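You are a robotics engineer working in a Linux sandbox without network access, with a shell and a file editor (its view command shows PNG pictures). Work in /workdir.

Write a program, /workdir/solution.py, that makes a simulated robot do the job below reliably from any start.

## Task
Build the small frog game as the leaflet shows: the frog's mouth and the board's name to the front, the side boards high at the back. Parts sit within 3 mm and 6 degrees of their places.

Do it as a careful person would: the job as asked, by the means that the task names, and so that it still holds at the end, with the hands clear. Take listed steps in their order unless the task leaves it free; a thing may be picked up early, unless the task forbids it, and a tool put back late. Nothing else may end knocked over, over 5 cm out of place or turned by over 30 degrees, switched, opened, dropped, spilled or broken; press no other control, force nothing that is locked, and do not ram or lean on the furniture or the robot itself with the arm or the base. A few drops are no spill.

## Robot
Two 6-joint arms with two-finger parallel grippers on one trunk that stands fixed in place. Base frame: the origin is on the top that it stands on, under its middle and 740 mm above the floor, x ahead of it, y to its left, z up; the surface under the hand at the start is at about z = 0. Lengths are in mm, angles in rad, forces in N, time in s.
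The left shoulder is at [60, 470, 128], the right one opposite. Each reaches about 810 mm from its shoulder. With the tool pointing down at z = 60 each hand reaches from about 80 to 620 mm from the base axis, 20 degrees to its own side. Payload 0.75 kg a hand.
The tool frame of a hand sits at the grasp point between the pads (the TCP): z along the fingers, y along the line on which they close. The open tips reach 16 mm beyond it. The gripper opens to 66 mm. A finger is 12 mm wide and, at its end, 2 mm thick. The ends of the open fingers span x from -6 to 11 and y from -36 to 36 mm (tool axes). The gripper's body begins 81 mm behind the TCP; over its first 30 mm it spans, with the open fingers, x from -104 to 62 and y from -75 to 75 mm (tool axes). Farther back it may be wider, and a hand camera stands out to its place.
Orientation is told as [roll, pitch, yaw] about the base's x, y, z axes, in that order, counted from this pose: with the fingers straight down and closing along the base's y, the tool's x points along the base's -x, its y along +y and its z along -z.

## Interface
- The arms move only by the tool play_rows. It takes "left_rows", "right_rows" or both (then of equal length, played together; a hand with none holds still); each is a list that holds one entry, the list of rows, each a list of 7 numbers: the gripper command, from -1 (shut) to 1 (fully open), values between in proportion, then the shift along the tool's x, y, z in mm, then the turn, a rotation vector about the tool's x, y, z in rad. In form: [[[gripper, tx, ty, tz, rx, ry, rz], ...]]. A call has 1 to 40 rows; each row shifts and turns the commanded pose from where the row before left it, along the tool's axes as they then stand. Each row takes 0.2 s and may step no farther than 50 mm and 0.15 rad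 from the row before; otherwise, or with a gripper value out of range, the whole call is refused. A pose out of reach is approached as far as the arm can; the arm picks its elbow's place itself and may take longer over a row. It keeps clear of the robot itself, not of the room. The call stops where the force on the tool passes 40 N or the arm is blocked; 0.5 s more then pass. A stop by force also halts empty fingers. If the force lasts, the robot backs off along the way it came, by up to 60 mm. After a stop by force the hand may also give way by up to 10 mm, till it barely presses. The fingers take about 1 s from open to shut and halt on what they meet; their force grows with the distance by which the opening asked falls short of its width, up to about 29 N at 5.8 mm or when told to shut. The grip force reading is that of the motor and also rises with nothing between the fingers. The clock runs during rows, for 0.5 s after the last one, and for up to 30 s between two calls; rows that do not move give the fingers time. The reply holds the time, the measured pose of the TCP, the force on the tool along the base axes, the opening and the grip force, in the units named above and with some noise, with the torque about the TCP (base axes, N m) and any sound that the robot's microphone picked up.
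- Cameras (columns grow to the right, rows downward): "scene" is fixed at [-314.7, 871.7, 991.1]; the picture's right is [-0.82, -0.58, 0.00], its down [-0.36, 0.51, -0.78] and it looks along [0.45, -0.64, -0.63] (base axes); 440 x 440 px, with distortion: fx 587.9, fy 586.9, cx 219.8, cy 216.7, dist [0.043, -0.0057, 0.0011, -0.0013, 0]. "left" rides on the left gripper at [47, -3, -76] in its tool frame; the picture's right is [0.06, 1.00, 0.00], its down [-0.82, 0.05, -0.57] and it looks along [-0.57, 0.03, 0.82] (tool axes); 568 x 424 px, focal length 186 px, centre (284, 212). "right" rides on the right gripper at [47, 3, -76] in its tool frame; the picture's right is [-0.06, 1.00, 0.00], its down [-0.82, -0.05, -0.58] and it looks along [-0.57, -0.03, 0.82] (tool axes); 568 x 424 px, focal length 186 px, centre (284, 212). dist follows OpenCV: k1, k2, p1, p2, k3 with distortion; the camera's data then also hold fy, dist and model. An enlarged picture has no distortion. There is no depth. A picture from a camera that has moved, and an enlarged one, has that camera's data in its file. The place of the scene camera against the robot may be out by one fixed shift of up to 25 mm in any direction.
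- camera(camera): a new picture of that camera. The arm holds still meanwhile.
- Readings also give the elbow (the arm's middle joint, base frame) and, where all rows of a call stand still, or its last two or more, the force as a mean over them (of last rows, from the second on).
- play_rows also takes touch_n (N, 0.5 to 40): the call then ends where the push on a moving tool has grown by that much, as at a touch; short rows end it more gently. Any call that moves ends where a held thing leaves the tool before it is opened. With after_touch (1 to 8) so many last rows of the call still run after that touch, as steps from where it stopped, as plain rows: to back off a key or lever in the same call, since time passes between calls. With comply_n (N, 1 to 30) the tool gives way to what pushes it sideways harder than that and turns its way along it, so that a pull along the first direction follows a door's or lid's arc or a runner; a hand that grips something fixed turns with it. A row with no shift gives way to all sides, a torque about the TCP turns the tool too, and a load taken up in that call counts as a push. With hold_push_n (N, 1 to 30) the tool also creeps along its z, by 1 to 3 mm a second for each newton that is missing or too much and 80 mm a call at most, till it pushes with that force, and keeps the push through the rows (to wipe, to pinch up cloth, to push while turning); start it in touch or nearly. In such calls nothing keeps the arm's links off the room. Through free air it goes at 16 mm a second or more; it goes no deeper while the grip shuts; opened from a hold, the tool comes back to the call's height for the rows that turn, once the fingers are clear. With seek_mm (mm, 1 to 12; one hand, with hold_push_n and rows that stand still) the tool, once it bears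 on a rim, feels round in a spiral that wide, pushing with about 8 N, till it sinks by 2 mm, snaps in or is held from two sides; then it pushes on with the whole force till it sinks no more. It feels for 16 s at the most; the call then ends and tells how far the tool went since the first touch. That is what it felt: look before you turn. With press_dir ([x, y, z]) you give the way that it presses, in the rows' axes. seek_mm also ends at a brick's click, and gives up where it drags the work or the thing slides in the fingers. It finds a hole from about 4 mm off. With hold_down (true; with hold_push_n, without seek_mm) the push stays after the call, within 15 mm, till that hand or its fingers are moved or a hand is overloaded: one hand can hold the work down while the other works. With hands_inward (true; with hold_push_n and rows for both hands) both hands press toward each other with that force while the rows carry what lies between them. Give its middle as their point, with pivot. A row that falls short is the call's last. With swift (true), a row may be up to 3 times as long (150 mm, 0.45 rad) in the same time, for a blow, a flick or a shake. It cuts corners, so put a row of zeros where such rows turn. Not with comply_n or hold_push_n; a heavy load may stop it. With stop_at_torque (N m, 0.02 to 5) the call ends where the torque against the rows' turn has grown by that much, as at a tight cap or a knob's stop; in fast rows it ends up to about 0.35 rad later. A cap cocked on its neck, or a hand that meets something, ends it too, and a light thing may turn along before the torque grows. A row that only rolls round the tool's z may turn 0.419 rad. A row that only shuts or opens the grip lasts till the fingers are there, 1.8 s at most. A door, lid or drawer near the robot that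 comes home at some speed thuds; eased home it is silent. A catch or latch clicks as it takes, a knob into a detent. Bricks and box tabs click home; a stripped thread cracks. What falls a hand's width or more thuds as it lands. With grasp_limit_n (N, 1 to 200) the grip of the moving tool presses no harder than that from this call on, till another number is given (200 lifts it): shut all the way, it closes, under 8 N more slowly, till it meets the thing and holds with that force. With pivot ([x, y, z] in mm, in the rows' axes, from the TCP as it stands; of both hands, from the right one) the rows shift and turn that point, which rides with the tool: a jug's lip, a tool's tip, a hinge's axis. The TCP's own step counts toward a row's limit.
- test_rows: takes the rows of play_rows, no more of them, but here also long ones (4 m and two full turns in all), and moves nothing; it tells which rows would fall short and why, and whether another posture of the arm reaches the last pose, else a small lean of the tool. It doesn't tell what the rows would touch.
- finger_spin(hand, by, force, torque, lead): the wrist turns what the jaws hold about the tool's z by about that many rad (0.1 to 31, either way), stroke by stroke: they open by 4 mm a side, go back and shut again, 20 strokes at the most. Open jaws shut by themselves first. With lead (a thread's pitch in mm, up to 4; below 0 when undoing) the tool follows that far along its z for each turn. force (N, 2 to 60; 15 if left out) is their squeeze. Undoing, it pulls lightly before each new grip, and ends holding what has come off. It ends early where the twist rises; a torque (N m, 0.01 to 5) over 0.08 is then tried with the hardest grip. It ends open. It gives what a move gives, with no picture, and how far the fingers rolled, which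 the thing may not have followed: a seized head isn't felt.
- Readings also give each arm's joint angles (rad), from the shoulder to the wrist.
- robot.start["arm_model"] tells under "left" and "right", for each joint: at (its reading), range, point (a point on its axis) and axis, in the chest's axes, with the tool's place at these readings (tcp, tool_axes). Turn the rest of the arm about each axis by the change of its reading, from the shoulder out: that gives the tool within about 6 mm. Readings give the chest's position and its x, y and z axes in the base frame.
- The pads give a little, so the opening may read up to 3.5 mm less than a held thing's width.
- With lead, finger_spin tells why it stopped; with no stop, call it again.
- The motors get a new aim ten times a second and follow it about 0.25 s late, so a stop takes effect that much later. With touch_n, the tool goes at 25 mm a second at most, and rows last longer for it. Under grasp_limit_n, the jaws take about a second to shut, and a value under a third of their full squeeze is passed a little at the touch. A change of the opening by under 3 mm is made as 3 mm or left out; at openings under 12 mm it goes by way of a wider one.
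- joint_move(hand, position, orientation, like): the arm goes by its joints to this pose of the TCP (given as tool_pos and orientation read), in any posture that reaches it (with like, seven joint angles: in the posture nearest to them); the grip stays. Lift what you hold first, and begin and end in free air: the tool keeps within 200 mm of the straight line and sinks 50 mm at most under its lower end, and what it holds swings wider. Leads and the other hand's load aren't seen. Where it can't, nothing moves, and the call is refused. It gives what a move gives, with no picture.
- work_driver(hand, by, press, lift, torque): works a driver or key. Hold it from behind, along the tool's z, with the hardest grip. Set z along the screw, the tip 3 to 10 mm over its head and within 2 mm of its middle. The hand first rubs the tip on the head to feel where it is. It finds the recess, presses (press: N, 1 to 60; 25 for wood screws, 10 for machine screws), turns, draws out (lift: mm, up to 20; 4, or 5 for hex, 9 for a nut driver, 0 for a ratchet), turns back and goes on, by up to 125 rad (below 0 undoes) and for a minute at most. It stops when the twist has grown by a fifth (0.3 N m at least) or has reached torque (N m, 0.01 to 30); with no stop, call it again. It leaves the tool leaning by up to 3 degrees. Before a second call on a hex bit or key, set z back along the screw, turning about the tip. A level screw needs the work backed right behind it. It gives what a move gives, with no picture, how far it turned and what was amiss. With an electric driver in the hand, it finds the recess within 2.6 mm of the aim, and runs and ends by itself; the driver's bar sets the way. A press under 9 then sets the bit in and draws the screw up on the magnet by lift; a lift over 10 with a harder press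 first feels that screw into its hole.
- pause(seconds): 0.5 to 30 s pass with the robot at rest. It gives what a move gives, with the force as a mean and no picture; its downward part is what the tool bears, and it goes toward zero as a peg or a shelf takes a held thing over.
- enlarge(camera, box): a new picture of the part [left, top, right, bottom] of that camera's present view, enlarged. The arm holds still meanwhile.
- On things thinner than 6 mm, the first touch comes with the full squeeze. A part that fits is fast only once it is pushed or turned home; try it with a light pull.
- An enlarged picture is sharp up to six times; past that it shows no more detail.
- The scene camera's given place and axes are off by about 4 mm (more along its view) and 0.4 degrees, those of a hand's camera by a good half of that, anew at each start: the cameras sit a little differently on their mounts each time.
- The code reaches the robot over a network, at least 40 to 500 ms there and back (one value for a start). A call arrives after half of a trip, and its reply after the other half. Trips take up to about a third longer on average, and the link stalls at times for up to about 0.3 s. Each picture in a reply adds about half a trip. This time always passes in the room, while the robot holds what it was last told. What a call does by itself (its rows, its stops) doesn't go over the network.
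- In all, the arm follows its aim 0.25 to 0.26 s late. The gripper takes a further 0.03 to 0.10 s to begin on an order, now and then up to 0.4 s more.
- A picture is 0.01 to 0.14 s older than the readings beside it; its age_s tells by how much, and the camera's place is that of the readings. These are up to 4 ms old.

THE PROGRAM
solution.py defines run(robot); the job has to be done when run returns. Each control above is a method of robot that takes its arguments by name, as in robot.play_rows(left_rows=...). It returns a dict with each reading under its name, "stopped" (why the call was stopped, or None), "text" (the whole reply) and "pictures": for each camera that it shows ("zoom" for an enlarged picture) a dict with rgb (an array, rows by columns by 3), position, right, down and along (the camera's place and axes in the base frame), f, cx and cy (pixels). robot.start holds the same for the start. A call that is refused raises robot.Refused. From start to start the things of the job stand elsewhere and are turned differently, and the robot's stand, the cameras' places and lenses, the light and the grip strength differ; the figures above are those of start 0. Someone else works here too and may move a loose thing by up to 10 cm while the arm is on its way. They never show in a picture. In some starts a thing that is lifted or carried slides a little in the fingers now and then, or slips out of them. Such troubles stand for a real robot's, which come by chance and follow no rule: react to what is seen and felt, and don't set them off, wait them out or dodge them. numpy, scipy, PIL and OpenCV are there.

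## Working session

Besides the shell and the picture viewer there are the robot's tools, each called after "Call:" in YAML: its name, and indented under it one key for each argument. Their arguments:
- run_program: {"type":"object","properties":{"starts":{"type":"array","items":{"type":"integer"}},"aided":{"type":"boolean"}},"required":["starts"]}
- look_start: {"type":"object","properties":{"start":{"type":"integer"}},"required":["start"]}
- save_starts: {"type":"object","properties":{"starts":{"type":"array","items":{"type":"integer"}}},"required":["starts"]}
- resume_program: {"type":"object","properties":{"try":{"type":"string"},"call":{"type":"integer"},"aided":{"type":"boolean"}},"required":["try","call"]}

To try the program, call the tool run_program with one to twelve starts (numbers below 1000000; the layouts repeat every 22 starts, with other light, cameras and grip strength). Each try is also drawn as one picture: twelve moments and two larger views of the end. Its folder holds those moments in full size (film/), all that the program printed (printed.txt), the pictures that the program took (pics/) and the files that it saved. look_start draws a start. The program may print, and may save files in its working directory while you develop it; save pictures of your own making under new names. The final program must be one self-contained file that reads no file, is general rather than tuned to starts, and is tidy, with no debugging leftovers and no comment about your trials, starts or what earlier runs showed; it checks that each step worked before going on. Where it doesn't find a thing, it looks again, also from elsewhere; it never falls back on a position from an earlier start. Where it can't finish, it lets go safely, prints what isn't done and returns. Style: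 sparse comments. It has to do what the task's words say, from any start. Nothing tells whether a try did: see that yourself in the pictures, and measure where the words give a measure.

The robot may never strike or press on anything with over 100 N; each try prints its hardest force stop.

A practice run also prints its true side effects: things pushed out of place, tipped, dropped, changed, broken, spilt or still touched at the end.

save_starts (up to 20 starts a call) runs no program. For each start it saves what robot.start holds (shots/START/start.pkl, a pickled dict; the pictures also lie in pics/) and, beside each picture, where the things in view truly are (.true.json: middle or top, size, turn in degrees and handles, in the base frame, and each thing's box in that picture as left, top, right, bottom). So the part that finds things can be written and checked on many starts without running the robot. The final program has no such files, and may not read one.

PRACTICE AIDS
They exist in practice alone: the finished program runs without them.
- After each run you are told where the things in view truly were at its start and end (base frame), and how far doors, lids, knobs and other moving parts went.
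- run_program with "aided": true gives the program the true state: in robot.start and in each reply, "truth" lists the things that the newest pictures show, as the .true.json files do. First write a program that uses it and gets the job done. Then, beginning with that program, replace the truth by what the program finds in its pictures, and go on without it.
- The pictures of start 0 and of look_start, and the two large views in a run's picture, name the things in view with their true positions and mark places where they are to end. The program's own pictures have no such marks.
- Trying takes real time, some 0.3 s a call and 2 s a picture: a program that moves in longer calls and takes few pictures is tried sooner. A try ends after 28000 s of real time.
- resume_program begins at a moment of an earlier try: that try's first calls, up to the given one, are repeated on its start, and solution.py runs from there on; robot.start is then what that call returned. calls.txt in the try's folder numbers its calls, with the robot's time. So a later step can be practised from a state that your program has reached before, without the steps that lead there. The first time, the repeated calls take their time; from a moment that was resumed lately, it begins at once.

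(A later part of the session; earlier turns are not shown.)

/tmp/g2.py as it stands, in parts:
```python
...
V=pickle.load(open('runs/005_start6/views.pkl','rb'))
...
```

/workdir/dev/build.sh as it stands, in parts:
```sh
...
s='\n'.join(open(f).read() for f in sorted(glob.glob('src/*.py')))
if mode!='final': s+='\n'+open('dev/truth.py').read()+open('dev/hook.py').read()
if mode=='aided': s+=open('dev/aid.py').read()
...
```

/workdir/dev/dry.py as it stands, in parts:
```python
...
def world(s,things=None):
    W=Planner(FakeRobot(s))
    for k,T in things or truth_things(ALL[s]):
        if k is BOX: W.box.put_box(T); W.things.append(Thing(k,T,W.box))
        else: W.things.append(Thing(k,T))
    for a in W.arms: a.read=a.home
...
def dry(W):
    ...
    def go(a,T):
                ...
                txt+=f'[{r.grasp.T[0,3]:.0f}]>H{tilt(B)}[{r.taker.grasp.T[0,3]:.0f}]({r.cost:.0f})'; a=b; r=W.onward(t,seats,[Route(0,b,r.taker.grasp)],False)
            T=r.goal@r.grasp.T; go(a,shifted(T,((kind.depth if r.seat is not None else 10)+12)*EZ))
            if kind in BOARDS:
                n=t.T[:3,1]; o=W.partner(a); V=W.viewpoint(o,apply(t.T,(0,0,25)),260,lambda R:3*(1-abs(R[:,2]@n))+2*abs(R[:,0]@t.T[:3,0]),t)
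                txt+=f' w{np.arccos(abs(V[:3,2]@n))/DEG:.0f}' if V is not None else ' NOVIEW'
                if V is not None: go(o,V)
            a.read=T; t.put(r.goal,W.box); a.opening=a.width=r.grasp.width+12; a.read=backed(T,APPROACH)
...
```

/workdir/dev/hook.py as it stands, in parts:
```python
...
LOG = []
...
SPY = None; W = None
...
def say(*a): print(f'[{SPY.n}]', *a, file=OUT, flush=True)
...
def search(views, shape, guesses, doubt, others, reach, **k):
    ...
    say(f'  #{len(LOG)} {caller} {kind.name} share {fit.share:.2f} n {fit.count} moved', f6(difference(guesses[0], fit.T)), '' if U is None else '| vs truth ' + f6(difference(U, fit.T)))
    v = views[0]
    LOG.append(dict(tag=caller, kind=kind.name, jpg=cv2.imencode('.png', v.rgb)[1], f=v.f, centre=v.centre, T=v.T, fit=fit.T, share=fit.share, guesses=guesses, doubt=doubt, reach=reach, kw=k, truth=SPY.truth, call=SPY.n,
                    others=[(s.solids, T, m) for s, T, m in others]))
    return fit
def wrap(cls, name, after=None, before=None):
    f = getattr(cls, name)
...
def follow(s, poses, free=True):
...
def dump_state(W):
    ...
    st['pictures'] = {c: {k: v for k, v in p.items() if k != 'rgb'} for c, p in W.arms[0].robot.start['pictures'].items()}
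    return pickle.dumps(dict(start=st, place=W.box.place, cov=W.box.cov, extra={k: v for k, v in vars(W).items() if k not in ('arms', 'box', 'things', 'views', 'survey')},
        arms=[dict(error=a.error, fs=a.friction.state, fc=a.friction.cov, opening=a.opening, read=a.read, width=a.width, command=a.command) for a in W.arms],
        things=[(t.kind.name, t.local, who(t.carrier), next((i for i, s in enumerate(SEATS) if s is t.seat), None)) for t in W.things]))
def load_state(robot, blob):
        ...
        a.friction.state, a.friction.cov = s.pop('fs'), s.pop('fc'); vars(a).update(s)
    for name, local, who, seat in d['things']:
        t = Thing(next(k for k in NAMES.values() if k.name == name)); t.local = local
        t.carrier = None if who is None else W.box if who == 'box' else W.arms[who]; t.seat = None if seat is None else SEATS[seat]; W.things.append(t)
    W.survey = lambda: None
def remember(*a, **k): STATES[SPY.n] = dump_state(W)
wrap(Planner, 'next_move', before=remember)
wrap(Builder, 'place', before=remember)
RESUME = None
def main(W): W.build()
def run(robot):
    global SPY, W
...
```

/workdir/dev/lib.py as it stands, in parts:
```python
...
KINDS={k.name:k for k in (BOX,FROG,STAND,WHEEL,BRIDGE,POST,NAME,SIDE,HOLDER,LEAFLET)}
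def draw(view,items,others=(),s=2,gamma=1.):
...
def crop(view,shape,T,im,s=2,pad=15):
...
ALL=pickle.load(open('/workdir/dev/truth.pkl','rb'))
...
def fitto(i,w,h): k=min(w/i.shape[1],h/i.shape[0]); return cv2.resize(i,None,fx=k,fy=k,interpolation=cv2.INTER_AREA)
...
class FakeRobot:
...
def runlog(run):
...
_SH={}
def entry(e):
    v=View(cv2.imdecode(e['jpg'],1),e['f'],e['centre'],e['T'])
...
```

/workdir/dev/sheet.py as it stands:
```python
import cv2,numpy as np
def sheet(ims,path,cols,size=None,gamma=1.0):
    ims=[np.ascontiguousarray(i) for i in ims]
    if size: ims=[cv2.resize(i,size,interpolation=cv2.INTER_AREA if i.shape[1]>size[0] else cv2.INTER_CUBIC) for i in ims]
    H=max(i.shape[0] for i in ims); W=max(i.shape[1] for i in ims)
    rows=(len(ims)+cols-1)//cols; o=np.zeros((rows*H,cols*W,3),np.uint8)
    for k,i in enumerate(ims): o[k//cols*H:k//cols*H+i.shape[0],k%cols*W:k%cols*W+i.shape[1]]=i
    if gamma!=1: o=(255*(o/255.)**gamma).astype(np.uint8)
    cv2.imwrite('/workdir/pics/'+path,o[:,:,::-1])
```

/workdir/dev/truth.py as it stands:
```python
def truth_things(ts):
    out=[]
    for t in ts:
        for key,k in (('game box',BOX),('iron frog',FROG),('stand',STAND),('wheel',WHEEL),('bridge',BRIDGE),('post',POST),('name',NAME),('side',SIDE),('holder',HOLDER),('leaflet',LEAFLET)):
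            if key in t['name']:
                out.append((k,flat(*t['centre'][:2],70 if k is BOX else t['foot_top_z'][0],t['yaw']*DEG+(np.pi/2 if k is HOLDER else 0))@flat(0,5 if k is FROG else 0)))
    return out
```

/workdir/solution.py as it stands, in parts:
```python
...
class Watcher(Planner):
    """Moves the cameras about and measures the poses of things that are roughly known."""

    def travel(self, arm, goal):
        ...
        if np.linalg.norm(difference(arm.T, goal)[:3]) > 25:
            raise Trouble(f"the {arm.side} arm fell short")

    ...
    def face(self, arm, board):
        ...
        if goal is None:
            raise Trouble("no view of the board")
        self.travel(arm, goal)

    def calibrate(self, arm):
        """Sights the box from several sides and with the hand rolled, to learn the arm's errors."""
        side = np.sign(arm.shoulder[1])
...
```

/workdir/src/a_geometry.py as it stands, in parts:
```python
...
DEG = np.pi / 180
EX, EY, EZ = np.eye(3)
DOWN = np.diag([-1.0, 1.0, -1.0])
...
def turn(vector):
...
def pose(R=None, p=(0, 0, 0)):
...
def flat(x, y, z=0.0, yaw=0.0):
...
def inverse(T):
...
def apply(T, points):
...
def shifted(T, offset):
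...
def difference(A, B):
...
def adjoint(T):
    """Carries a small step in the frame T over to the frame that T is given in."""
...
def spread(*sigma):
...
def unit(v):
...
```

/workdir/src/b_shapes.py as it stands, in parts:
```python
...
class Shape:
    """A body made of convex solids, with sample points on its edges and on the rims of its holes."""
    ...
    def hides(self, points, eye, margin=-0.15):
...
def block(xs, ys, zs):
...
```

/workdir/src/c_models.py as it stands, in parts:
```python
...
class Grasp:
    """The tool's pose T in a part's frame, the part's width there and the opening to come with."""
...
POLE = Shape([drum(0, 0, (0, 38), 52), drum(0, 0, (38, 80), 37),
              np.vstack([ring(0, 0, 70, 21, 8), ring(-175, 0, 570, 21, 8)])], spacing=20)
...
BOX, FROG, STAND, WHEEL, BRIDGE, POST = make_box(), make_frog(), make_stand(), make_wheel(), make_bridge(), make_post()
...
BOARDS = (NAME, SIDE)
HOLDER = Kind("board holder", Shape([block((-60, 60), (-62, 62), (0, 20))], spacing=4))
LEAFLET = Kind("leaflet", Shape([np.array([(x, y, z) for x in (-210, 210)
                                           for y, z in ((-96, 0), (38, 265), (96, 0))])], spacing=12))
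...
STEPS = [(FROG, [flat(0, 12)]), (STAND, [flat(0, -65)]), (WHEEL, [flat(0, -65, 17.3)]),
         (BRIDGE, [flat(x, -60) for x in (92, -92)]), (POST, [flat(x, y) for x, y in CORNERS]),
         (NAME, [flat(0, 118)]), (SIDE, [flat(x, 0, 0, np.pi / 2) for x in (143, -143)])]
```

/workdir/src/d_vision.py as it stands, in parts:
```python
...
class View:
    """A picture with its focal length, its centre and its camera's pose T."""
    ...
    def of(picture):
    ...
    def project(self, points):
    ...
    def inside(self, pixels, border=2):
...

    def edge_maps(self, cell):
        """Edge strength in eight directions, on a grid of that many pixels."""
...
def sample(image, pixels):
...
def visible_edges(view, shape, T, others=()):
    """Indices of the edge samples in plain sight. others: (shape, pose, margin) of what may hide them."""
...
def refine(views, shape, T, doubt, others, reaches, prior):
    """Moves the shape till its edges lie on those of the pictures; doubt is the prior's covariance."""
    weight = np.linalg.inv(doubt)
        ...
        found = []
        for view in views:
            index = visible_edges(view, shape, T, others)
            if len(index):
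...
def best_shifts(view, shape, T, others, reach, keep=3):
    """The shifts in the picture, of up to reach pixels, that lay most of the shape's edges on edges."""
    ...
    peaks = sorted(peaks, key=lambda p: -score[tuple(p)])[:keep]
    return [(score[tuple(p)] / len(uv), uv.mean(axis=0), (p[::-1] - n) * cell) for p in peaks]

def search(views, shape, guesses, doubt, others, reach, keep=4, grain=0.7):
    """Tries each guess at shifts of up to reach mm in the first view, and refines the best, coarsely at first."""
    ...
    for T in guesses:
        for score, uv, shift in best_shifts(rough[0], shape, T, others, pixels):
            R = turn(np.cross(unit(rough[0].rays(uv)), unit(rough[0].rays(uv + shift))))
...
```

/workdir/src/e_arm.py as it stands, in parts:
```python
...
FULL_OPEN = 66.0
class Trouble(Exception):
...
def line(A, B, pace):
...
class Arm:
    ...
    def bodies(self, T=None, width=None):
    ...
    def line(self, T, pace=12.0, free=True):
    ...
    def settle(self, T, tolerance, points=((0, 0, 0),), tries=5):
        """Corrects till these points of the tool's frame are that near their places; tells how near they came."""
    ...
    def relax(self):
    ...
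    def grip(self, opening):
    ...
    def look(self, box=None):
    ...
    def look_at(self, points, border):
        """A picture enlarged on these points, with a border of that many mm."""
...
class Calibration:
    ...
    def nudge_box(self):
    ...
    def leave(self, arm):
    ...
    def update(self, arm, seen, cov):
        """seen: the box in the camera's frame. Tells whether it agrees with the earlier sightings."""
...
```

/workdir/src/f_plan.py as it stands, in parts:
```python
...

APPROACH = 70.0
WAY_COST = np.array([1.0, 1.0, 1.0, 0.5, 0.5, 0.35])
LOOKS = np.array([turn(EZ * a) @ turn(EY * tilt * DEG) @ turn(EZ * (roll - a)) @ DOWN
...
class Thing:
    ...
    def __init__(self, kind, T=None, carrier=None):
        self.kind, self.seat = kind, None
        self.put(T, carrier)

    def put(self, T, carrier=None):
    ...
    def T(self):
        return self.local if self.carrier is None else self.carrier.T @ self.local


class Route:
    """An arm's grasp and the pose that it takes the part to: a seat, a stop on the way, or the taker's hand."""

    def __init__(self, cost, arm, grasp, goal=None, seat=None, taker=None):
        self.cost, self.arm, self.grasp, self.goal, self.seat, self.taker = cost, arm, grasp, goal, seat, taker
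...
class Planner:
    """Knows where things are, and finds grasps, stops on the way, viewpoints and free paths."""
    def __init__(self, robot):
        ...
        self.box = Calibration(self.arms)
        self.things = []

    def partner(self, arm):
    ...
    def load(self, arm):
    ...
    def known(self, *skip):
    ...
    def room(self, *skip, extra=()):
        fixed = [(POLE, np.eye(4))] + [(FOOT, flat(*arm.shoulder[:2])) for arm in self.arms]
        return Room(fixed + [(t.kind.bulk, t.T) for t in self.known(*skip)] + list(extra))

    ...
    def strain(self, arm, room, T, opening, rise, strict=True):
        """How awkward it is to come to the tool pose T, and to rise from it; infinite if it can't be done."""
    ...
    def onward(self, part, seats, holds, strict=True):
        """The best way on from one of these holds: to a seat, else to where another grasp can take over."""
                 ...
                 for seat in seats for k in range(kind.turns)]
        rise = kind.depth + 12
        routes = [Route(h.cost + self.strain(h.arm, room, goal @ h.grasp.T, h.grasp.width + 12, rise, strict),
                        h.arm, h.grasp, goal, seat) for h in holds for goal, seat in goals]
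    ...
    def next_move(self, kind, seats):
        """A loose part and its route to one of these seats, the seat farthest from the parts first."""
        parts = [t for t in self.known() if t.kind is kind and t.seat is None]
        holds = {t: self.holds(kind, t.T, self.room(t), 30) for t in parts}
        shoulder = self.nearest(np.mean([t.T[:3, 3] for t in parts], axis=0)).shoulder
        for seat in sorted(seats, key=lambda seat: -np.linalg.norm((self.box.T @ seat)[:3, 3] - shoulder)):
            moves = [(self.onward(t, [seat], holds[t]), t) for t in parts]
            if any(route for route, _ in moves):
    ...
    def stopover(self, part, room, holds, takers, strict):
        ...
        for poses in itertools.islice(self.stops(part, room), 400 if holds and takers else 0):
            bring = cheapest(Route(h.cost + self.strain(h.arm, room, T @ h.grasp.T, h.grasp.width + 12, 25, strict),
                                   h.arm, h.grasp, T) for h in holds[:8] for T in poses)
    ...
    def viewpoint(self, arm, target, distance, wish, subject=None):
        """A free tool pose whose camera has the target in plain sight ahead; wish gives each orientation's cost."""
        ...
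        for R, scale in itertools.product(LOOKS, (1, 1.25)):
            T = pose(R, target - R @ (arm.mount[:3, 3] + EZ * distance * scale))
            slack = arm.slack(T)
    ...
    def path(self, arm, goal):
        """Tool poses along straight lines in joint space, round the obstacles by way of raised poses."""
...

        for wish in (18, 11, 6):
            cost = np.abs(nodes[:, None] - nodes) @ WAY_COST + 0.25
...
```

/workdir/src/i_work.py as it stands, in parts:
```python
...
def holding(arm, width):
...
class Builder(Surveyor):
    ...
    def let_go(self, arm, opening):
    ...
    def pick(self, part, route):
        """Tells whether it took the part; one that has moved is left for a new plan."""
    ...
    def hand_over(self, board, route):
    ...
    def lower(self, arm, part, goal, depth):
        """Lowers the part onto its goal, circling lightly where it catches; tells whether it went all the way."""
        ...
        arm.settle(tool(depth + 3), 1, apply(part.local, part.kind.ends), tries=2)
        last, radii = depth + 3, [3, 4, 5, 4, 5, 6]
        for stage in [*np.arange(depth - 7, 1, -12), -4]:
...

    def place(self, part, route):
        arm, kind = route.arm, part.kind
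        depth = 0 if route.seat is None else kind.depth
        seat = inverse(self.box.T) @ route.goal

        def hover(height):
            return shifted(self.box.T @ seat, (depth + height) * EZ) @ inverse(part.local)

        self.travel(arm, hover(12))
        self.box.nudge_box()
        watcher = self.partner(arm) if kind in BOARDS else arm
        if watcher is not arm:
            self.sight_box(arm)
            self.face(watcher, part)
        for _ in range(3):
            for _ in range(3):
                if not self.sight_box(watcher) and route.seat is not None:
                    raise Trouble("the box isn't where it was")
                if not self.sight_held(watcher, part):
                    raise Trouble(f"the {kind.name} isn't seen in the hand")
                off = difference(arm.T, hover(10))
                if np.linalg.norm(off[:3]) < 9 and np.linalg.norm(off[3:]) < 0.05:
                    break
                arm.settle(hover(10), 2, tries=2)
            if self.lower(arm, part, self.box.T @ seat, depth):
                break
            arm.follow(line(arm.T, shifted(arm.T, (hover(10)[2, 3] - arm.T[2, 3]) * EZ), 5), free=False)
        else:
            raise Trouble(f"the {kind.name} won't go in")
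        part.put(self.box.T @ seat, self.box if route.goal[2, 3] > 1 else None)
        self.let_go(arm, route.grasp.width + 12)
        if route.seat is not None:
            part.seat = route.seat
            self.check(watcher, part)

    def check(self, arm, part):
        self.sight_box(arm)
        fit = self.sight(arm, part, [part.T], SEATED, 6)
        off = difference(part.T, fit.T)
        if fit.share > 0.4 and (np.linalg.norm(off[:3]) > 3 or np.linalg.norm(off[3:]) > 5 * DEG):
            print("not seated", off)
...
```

View /workdir/pics/a.png

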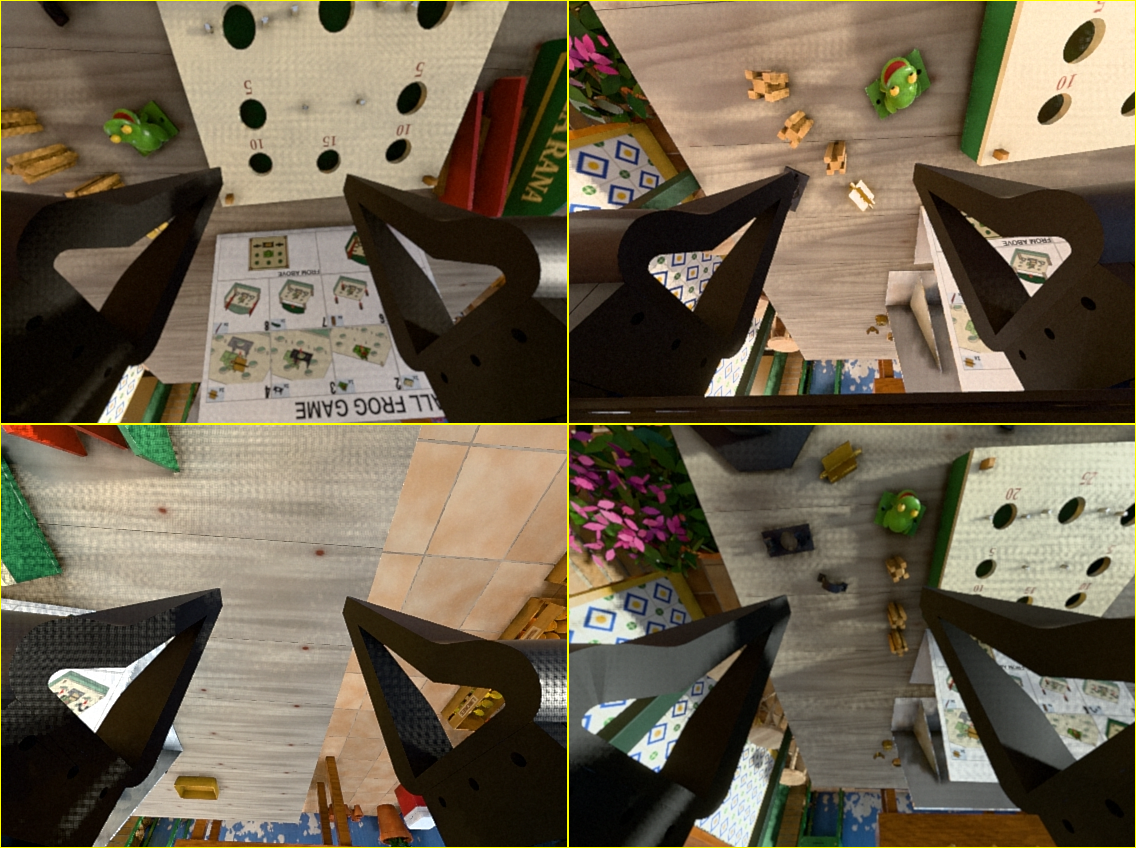

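```bash
cd /workdir && python - <<'P'
import re
p='src/d_vision.py'; s=open(p).read()
s=s.replace("return [(score[tuple(p)] / len(uv), uv.mean(axis=0)","return [(score[tuple(p)] / (len(uv) + 15), uv.mean(axis=0)")
open(p,'w').write(s)
P
cat > dev/x_box.py <<'P'
import sys; sys.path.insert(0,'/workdir/dev')
from lib import *
LOOSE=spread(60,60,12,0.015,0.015,0.2)
for s in map(int,sys.argv[1:]):
    R=FakeRobot(s); W=Planner(R); v=View.of(R.start['pictures']['scene'])
    oth=[(sh,T,8) for a in W.arms for sh,T in a.bodies()]+[(POLE,np.eye(4),8)]
    out=f'{s} mm/px {np.linalg.norm(v.T[:3,3]-(300,0,70))/v.f:.1f}'
    tt=truth_things(ALL[s])
    for kind,z,xs,ys in ((BOX,70,(200,320,440),(-120,0,120)),(LEAFLET,0,(540,660),(-120,0,120,240))):
        t0=time.time()
        G=[flat(x,y,z,a) for x in xs for y in ys for a in np.arange(48)*np.pi/24]
        f=search([v],kind.shape,G,LOOSE,oth,70,keep=12,grain=3)
        U=[T for k,T in tt if k is kind][0]; d=difference(U,f.T)
        out+=f' | {kind.name} {f.share:.2f} n{f.count} {d[:3].round(0)} {d[5]/DEG:.0f} {time.time()-t0:.1f}s'
        oth.append((kind.bulk,f.T,0))
    print(out,flush=True)
P
(python dev/x_box.py 0 1 2 3 4 5 6 7 8 9 > /tmp/a.txt & python dev/x_box.py 10 11 12 13 14 15 16 17 18 19 > /tmp/b.txt; wait; cat /tmp/a.txt /tmp/b.txt)
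```

```text
0 mm/px 2.4 | box 0.76 n514 [-20.  -4.   6.] 0 2.0s | leaflet 0.71 n157 [-21. -10.   9.] 1 0.8s
1 mm/px 2.9 | box 0.83 n554 [-20. -15.  10.] 0 2.3s | leaflet 0.64 n124 [-11.  -4.  -5.] 1 0.9s
2 mm/px 2.9 | box 0.65 n586 [ 36. -20.   3.] -1 2.1s | leaflet 0.86 n83 [ 16.   2. -12.] -1 0.9s
3 mm/px 3.2 | box 0.93 n648 [-8. -6. 16.] 0 2.0s | leaflet 0.65 n79 [-2. 33. -4.] -0 0.6s
4 mm/px 2.8 | box 0.97 n462 [  6.  10. -11.] 0 1.8s | leaflet 0.71 n116 [ 7. -0. -2.] -0 0.9s
10 mm/px 3.0 | box 0.90 n522 [ 16. -10.   9.] -1 2.0s | leaflet 0.80 n135 [ 7.  3. -0.] 0 1.0s
11 mm/px 2.3 | box 0.71 n527 [ -0. -12.   1.] -1 2.0s | leaflet 0.73 n150 [  1. -14.   6.] -0 0.9s
12 mm/px 3.0 | box 0.95 n499 [-29.  -9.  -7.] 1 2.0s | leaflet 0.69 n140 [-33.  -2.  -3.] 2 0.8s
13 mm/px 2.1 | box 0.95 n424 [-6. -1.  0.] 0 1.8s | leaflet 0.70 n116 [-3. 12.  2.] -0 0.7s
14 mm/px 2.5 | box 0.74 n477 [18. 12.  7.] 0 2.0s | leaflet 0.87 n116 [-11. -13.   8.] 1 0.7s
15 mm/px 3.0 | box 0.76 n314 [ 34. -10.   2.] -0 2.0s | leaflet 0.98 n70 [ 33. -15.   2.] 0 0.9s
16 mm/px 4.7 | box 0.69 n492 [-13. -40.  12.] 0 2.0s | leaflet 0.61 n124 [15.  5.  2.] -1 0.9s
17 mm/px 2.3 | box 0.81 n484 [  3. -11.   0.] 0 2.0s | leaflet 0.85 n94 [-16. -16.  18.] 0 0.7s
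18 mm/px 3.0 | box 0.67 n499 [ 12. -22.  10.] -1 2.2s | leaflet 0.72 n103 [ 3. -2.  7.] 0 0.9s
19 mm/px 2.3 | box 0.90 n766 [-6. -3.  6.] 0 2.3s | leaflet 0.81 n99 [-1.  8.  1.] -0 0.8sTraceback (most recent call last):
  File "/workdir/dev/x_box.py", line 13, in <module>
    U=[T for k,T in tt if k is kind][0]; d=difference(U,f.T)
      ~~~~~~~~~~~~~~~~~~~~~~~~~~~~~~^^^
IndexError: list index out of range
```

```bash
cd /workdir && python - <<'P'
def sub(p,*pairs):
    s=open(p).read()
    for a,b in pairs:
        assert s.count(a)==1,(p,a,s.count(a))
        s=s.replace(a,b)
    open(p,'w').write(s)
sub('src/f_plan.py',
("APPROACH = 70.0\n","APPROACH, HOVER = 70.0, 30.0\nAIM = turn(-7 * DEG * EY) @ EZ\n"),
("        rise = kind.depth + 12\n","        rise = kind.depth + HOVER\n"),
("h.grasp.width + 12, 25, strict)","h.grasp.width + 12, HOVER, strict)"),
("        self.things = []\n","        self.things, self.unseen = [], []\n"),
("for t in self.known(*skip)] + list(extra))","for t in self.known(*skip)] + self.unseen + list(extra))"),
('''        """A loose part and its route to one of these seats, the seat farthest from the parts first."""
        parts = [t for t in self.known() if t.kind is kind and t.seat is None]
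        holds = {t: self.holds(kind, t.T, self.room(t), 30) for t in parts}
        shoulder''','''        """A loose part and its route to one of these seats, the seat farthest from the parts first."""
        parts = [t for t in self.known() if t.kind is kind and t.seat is None]
        held = {t: [t.hold] for t in parts if t.carrier in self.arms}
        holds = held or {t: self.holds(kind, t.T, self.room(t), 30) for t in parts}
        shoulder'''),
("moves = [(self.onward(t, [seat], holds[t]), t) for t in parts]","moves = [(self.onward(t, [seat], holds[t], strict=not held), t) for t in holds]"),
("        self.kind, self.seat = kind, None\n","        self.kind, self.seat, self.width = kind, None, 0\n"),
('''self.carrier.T @ self.local

''','''self.carrier.T @ self.local

    @property
    def hold(self):
        return Route(0, self.carrier, Grasp(inverse(self.local), self.width, self.width + 12))

'''),
("R @ (arm.mount[:3, 3] + EZ * distance * scale))","R @ (arm.mount[:3, 3] + AIM * distance * scale))"),
("for wish in (18, 11, 6):","for wish in (28, 18, 11, 6)[not load:]:"),
)
P
cat > src/g_sight.py <<'P'

# ---------------------------------------------------------------- sighting

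STANDING = spread(30, 30, 1.5, 0.012, 0.012, 0.3)
SEATED = spread(4, 4, 5, 0.08, 0.08, 0.1)
HELD = spread(8, 1.5, 8, 0.025, 0.12, 0.025)
HALF_TURN = flat(0, 0, 0, np.pi)


def pivoted(T, R, point):
    return pose(R, point - R @ point) @ T


def lettered(view, T, others):
    """The name board's pose, turned round if the lettering is on its other face."""
    eye = apply(inverse(T), view.T[:3, 3])
    face = apply(T, block(np.arange(-90, 91, 3), [3.5 * np.sign(eye[1])], np.arange(25, 86, 3)))
    face = face[view.sees(face, others)]
    if len(face) < 200 or abs(unit(eye)[1]) < 0.2:
        return T
    redness = sample(view.tones, view.project(face)[None])[0] @ (0.25, -0.25, 0)
    return T


class Watcher(Planner):
    """Moves the cameras about and measures the poses of things that are roughly known."""

    def travel(self, arm, goal):
        arm.follow(self.path(arm, goal))
        self.box.leave(arm)
        if np.linalg.norm(difference(arm.T, goal)[:3]) > 25:
            raise Trouble(f"the {arm.side} arm fell short")

    def rest(self, arm):
        if np.linalg.norm(difference(arm.T, arm.home)[:3]) > 30:
            self.travel(arm, arm.home)

    def blockers(self, subject=None, arm=None):
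        """What may hide the subject from this arm's camera, or from any other, with the margin to give it."""
        things = [(t.kind.bulk, t.T, 0 if t.kind in (BOX, HOLDER) else 1) for t in self.known(subject)]
        for each in self.arms:
            bodies = each.bodies()
            things += [(*bodies[0], 1)] if each is arm else [(shape, T, 3) for shape, T in bodies]
        return things

    def sight_box(self, arm):
        view, doubt, T = arm.look(), self.box.doubt(arm), self.box.T
        sigma = np.sqrt(np.diag(doubt))
        guesses = [T]
        if sigma[3:].max() > 0.012:
            guesses = [pivoted(shifted(T, dz * EZ), turn(view.T[:3, 2] * a), view.T[:3, 3])
                       for a in (0, 0.04, -0.04, 0.08, -0.08) for dz in (0, 8, -8)]
        others = self.blockers(next(t for t in self.things if t.kind is BOX), arm)
        fit = search([view], BOX.shape, guesses, 9 * doubt + spread(2, 2, 2, 0.015, 0.015, 0.015), [others],
                     min(5 + 3 * sigma[:3].max(), 65), keep=4 if len(guesses) == 1 else 8, grain=1.5)
        return fit.share > 0.55 and fit.count > 30 and self.box.update(arm, inverse(view.T) @ fit.T, fit.cov)

    def sight(self, arms, thing, guesses, doubt, reach):
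        shape = thing.kind.shape
        views = [arm.look_at(apply(guesses[0], shape.corners), reach + 5) for arm in arms]
        return search(views, shape, guesses, doubt, [self.blockers(thing, arm) for arm in arms], reach,
                      keep=4 if len(guesses) < 9 else 9)

    def sight_standing(self, arm, part):
        fit = self.sight([arm], part, [pivoted(part.T, turn(EZ * a), part.T[:3, 3]) for a in (0, 0.12, -0.12)],
                         STANDING, 12)
        if fit.share > 0.5:
            part.put(fit.T, part.carrier)
        return fit.share > 0.5

    def sight_held(self, watcher, part):
        """Measures the part in the hand; it may have slid between the fingers, or turned about their line."""
        holder, pitch = part.carrier, np.clip(4 / part.kind.shape.radius, 0.03, 0.1)
        turns = sorted(pitch * np.arange(-int(0.85 / pitch), int(0.85 / pitch) + 1), key=abs)
        guesses = [holder.T @ pose(turn(EY * a)) @ part.local for a in turns]
        into = adjoint(inverse(part.local))
        fit = self.sight(list(dict.fromkeys([watcher, holder])), part, guesses, into @ HELD @ into.T, 18)
        if fit.share > 0.5:
            part.put(fit.T, holder)
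        return fit.share > 0.5

    def face(self, arm, board):
        """Takes the arm's camera to where it sees a board's face, from above the box if it can."""
        T = board.T
        inward = T[:3, 1] * np.sign(T[:3, 1] @ (self.box.T - T)[:3, 3])

        def wish(R):
            across = R @ AIM @ inward
            return 6 * abs(abs(across) - 0.8) + 0.5 * (across > 0) + 3 * (1 - abs(R[:, 1] @ T[:3, 0]))

        goal = self.viewpoint(arm, apply(T, (0, 0, 25)), 270, wish, board)
        if goal is None:
            raise Trouble("no view of the board")
        self.travel(arm, goal)

    def calibrate(self, arm):
        """Sights the box from several sides and with the hand rolled, to learn the arm's errors."""
        side = np.sign(arm.shoulder[1])
        for roll, tilt, distance in ((0.9, 0, 250), (2.2, 0.2, 200), (-0.5, 0.35, 200), (1.2, 0.6, 230)):
            outward = unit((self.box.T[:3, 3] - arm.shoulder) * (1, 1, 0))
            wish = turn(np.cross(outward, EZ) * tilt) @ turn(-EZ * side * roll) @ DOWN
            target = self.box.T[:3, 3] - 30 * outward
            goal = self.viewpoint(arm, target + 2 * EZ, distance,
                                  lambda R: 3 - np.trace(wish.T @ R) + 4 * max((R @ arm.mount[:3, 2])[2] + 0.7, 0))
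            if goal is not None:
                self.travel(arm, goal)
                self.sight_box(arm)
        self.rest(arm)
P
python - <<'P'
def sub(p,*pairs):
    s=open(p).read()
    for a,b in pairs:
        assert s.count(a)==1,(p,a,s.count(a))
        s=s.replace(a,b)
    open(p,'w').write(s)
import os; os.chdir('/workdir')
sub('src/d_vision.py',
("""        for view in views:
            index = visible_edges(view, shape, T, others)""","""        for view, hiding in zip(views, others):
            index = visible_edges(view, shape, T, hiding)"""),
("best_shifts(rough[0], shape, T, others, pixels)","best_shifts(rough[0], shape, T, others[0], pixels)"),
('''doubt is the prior's covariance."""''','''doubt is the prior's covariance."""'''),
('''    def edge_maps(self, cell):''','''    def sees(self, points, others, border=2):
        ok = self.inside(self.project(points), border)
        for shape, T, margin in others:
            back, index = inverse(T), np.flatnonzero(ok)
            if len(index):
                ok[index] = ~shape.hides(apply(back, points[index]), apply(back, self.T[:3, 3]), margin)
        return ok

    def edge_maps(self, cell):'''),
)
s=open('src/i_work.py').read()
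a=s.index("    def place(self"); b=s.index("def run(robot)")
s=s[:a]+'''    def place(self, part, route):
        arm, kind = route.arm, part.kind
        depth = 0 if route.seat is None else kind.depth
        seat = inverse(self.box.T) @ route.goal

        def hover(height):
            return shifted(self.box.T @ seat, height * EZ) @ inverse(part.local)

        watcher = self.partner(arm) if kind in BOARDS else arm
        self.rest(self.partner(arm))
        self.travel(arm, hover(depth + HOVER))
        self.box.nudge_box()
        if watcher is not arm:
            self.face(watcher, part)
            self.sight_box(watcher)
        for looks in range(4):
            if not self.sight_box(arm) and route.seat is not None:
                raise Trouble("the box isn't where it was")
            if not self.sight_held(watcher, part):
                raise Trouble(f"the {kind.name} isn't seen in the hand")
            off = difference(arm.T, hover(depth + 10))
            if looks and np.linalg.norm(off[:3]) < 9 and np.linalg.norm(off[3:]) < 0.05:
                break
            if np.linalg.norm(off[3:]) > 0.15 or self.strain(arm, self.room(part), hover(0), part.width + 12,
                                                             depth + 10, strict=False) == np.inf:
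                raise Trouble(f"the {kind.name} has shifted in the hand")
            arm.settle(hover(depth + 10), 2, tries=2)
        if not self.lower(arm, part, self.box.T @ seat, depth):
            arm.follow(line(arm.T, shifted(arm.T, (hover(depth + 10) - arm.T)[2, 3] * EZ), 5), free=False)
            raise Trouble(f"the {kind.name} won't go in")
        part.put(self.box.T @ seat, self.box if route.goal[2, 3] > 1 else None)
        self.let_go(arm, part.width + 12)
        if route.seat is not None:
            part.seat = route.seat
            self.check(watcher, part)

    def check(self, arm, part):
        self.sight_box(arm)
        fit = self.sight([arm], part, [part.T], SEATED, 10)
        off = difference(part.T, fit.T)
        if fit.share > 0.4 and (np.linalg.norm(off[:3]) > 3 or np.linalg.norm(off[3:]) > 5 * DEG):
            print("not seated", part.kind.name, off)

    def advance(self, kind, seats):
        route, part = self.next_move(kind, seats)
        if part.carrier not in self.arms and not self.pick(part, route):
            return
        if route.taker:
            self.hand_over(part, route)
        else:
            self.place(part, route)

    def recover(self):
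        for arm in self.arms:
            part = self.load(arm)
            arm.relax()
            if part and not holding(arm, part.width):
                part.put(part.T)
                arm.grip(FULL_OPEN)
                self.find_again(part)

    def build(self):
        self.survey()
        for kind, seats in STEPS:
            for _ in range(8 + 3 * len(seats)):
                free = [seat for seat in seats if not any(t.seat is seat for t in self.things)]
                try:
                    if free:
                        self.advance(kind, free)
                except Trouble as trouble:
                    print(trouble)
                    self.recover()
        for arm in self.arms:
            self.rest(arm)


'''+s[b:]
s=s.replace("[3, 4, 5, 4, 5, 6]","[3, 4, 5, 6, 7, 5, 8]")
open('src/i_work.py','w').write(s)
sub('dev/hook.py',
("""    v = views[0]
    LOG.append(dict(tag=caller, kind=kind.name, jpg=cv2.imencode('.png', v.rgb)[1], f=v.f, centre=v.centre, T=v.T, fit=fit.T, share=fit.share, guesses=guesses, doubt=doubt, reach=reach, kw=k, truth=SPY.truth, call=SPY.n,
                    others=[(s.solids, T, m) for s, T, m in others]))
    return fit
""","""    LOG.append(dict(tag=caller, kind=kind.name, views=[pack(v, o) for v, o in zip(views, others)], fit=fit.T, share=fit.share, guesses=guesses, doubt=doubt, reach=reach, kw=k, truth=SPY.truth, call=SPY.n))
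    return fit
def pack(v, others):
    if not hasattr(v, 'png'): v.png = cv2.imencode('.png', v.rgb)[1]
    return dict(png=v.png, f=v.f, centre=v.centre, T=v.T, others=[(s.solids, T, m) for s, T, m in others])
"""),
("wrap(Planner, 'next_move', before=remember)\nwrap(Builder, 'place', before=remember)\n","wrap(Planner, 'next_move', before=remember)\nwrap(Builder, 'place', before=remember)\nwrap(Builder, 'recover', before=lambda s: (say('TROUBLE', sys.exc_info()[1]), remember()))\n"),
("None)) for t in W.things]))","None), t.width) for t in W.things]))"),
("for name, local, who, seat in d['things']:","for name, local, who, seat, width in d['things']:"),
("t.local = local\n","t.local = local; t.width = width\n"),
("('arms', 'box', 'things', 'views', 'survey')","('arms', 'box', 'things', 'views', 'survey', 'unseen', 'robot')"),
)
s=open('dev/lib.py').read()
a=s.index("def entry(e):")
s=s[:a]+'''def unpack(e):
    v=View(cv2.imdecode(e['png'],1),e['f'],e['centre'],e['T'])
    oth=[]
    for solids,T,m in e['others']:
        key=np.vstack(solids).round(2).tobytes()
        if key not in _SH: _SH[key]=Shape(solids,spacing=30)
        oth.append((_SH[key],T,m))
    return v,oth
def entry(e):
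    vs=[unpack(x) for x in e['views']]
    return [v for v,_ in vs],KINDS.get(e['kind']),[o for _,o in vs]
def show(run,ids,name='a.png',cols=2,s=1.3,gamma=.75,cropped=False):
    L=runlog(run); ims=[]
    for i in ids:
        vs,k,oths=entry(L[i])
        for v,oth in zip(vs,oths):
            im=draw(v,[(k.shape,L[i]['fit'])] if k else [],oth,s=s,gamma=gamma)
            if cropped: im=fitto(crop(v,k.shape,L[i]['fit'],im,s=s,pad=25),500,400)
            im=np.ascontiguousarray(im); cv2.putText(im,f"{i} {L[i]['share']:.2f}",(4,16),0,.55,(255,255,255),2); ims.append(im)
    sheet(ims,name,cols)
'''
open('dev/lib.py','w').write(s)
sub('dev/dry.py',("((kind.depth if r.seat is not None else 10)+12)*EZ","((kind.depth if r.seat is not None else 0)+HOVER)*EZ"),
("W=Planner(FakeRobot(s))","W=Watcher(FakeRobot(s))"),
("""n=t.T[:3,1]; o=W.partner(a); V=W.viewpoint(o,apply(t.T,(0,0,25)),260,lambda R:3*(1-abs(R[:,2]@n))+2*abs(R[:,0]@t.T[:3,0]),t)
                txt+=f' w{np.arccos(abs(V[:3,2]@n))/DEG:.0f}' if V is not None else ' NOVIEW'
                if V is not None: go(o,V)""","""n=t.T[:3,1]; o=W.partner(a); W.travel=go
                try: W.face(o,t); txt+=f' w{np.arccos(abs(o.read[:3,:3]@AIM@n))/DEG:.0f}/{np.arccos(abs(o.read[:3,1]@t.T[:3,0]))/DEG:.0f}'
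                except Trouble: txt+=' NOVIEW'"""))
P
(python dev/dry.py 0 1 2 3 4 5 6 7 8 9 > /tmp/a.txt & python dev/dry.py 10 11 12 13 14 15 16 17 18 19 > /tmp/b.txt; wait; cat /tmp/a.txt /tmp/b.txt)
```

```text
0 frR15(6) miR0(1) paR15(3) brR28(5) brR0(2) poR0~(10) poL0(0) poR40(14) poR15(1) poR15(1) naL15 w37/21(1) siL15[69]>H28[-20](16) w37/21(1) siL0 w37/21(0) 27s
1 frR15(3) miR0(0) paR0(2) brL15(2) brR15(3) poR0~(10) poL0(0) poR40(7) poR15(1) poR0(0) naL28 w37/25(6) siL15[69]>H28[-20](16) w41/2(1) siL0 w41/2(0) 25s
2 frR28(6) miR15(1) paR15(4) brL0(1) brR0(0) poR0~(10) poL0(0) poR0~(10) poL0(0) poR15(1) poR0(0) naL15 w34/17(9) siL15[69]>H28[-20](16) w41/1(1) siL0 w37/27(0) 39s
3 frR15(2) miR0(0) paR0(4) brR28(5) brR0(2) poR0~(10) poL0(0) poR40(12) poR15(1) poR0(0) naL15 w36/22(2) siL28[69]>H15[-20](16) w36/20(0) siL0 w41/5(0) 36s
4 frR15(3) miR15(3) paR40(8) brR0~(10) brL0(0) brR28(4) poR0~(10) poL0(0) poR28(6) poR15(1) poR0(0) naL28[-57]>H28[32](18) w36/23(1) siL15 w36/23(2) siL0 w36/32(0) 57s
5 frR0(1) miR0(0) paR0(3) brR15(2) brR0(0) poL15(2) poR28(6) poR0(0) poR0(0) naL28 w34/17(5) siL28[69]>H15[-20](16) w41/1(0) siL0 w41/1(1) 16s
6 frR0(1) miR0(0) paR0(2) brR15(1) brR0(0) poR0~(10) poL0(0) poR15(1) poR15(2) poR0(0) naL0 w41/7(1) siL15 w36/24(3) siL0 w36/24(2) 34s
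7 frR0~(12) frL15(2) miR0(1) paR15(3) brR28(3) brR0(0) poR0~(11) poL0(0) poR40(6) poR15(1) poR0(0) naL28 w37/24(6) siL15[69]>H28[-20](16) w37/24(1) siL0 w41/3(0) 25s
8 frR28(4) miR0(1) paR15(4) brR28(5) brR0(0) poL28(5) poR40(7) poR15(1) poR0(0) naL28 w34/18(13) siL15[69]>H28[-20](16) w41/2(1) siL15 w37/25(2) 13s
9 frR15(2) miR0(0) paR0(1) brR15(3) brR0(0) poR0~(11) poL15(1) poR40(7) poR15(1) poR0(0) naL40 w34/18(19) siL15[69]>H28[-20](16) w41/2(1) siL0 w37/25(0) 23s
10 frR15(4) miR0(1) paR15(4) brR28(5) brR0(1) poR0~(10) poL0(0) poR40(13) poR15(1) poR0(0) naL40 w34/18(8) siL15[69]>H28[-20](16) w41/2(1) siL0 w37/25(0) 27s
11 frR0~(13) frL15(2) miR0(1) paR15(4) brR28(4) brR0(0) poR0~(11) poL0(1) poR40(7) poR15(1) poR0(0) naL28 w37/27(7) siL15[69]>H28[-20](16) w37/27(1) siL0 w41/1(0) 23s
12 frR15(2) miR0(0) paR15(3) brR28(4) brR0(1) poR0~(10) poL0(0) poR40(7) poR15(1) poR15(1) naL28 w37/24(4) siL28[44]>H15[-45](16) w41/3(0) siL0 w41/3(0) 30s
13 frR15(3) miR0(0) paR15(3) brL0(0) brR0(1) poR0~(11) poL15(1) poR40(8) poR15(1) poR15(2) naL28 w34/18(9) siL15[69]>H28[-20](16) w41/2(1) siL0 w37/25(0) 27s
14 frR28(6) miR28(5) paR0~(14) paL15(2) brR0~(10) brL0(0) brR15(1) poL28(4) poR0~(10) poL0(0) poR15(1) poR0(0) naL0 w42/39(2) siL15[-45]>H15[69](17) w41/3(0) siL0 w37/24(0) 29s
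15 frR0(2) miR0(0) paR0(1) brR15(3) brR28(4) poR0~(11) poL15(1) poR28(6) poR0(0) poR15(2) naL40 w35/18(10) siL15[69]>H28[-20](16) w41/3(1) siL0 w37/24(3) 22s
16 frR15(4) miR15(2) paR15(3) brR28(3) brR0(2) poL15(3) poR0~(10) poL0(0) poR15(1) poR28(5) naL0 w36/22(1) siL15 w36/20(2) siL0 w40/37(3) 17s
17 frR15(5) miR28(3) paR40(8) brR0~(10) brL0(0) brR28(3) poR0~(10) poL0(0) poR28(4) poR28(2) poR0(1) naL28[-32]>H28[57](17) w37/22(1) siL28 w36/20(4) siL0 w34/19(1) 25s
18 frR15(2) miR0(1) paR0(2) brL15(3) brR0(0) poR0~(10) poL0(0) poR28(5) poR15(1) poR15(2) naL28 w36/23(5) siL15[69]>H28[-20](16) w36/23(1) siL0 w41/4(0) 23s
19 frR15(2) miR0(0) paR0(1) brR15(1) brR0(1) poL28(7) poR28(8) poR15(1) poR0(0) naL0 w41/3(0) siL15 w37/24(1) siL15[94]>H28[-41](24) w37/24(3) 11s
```

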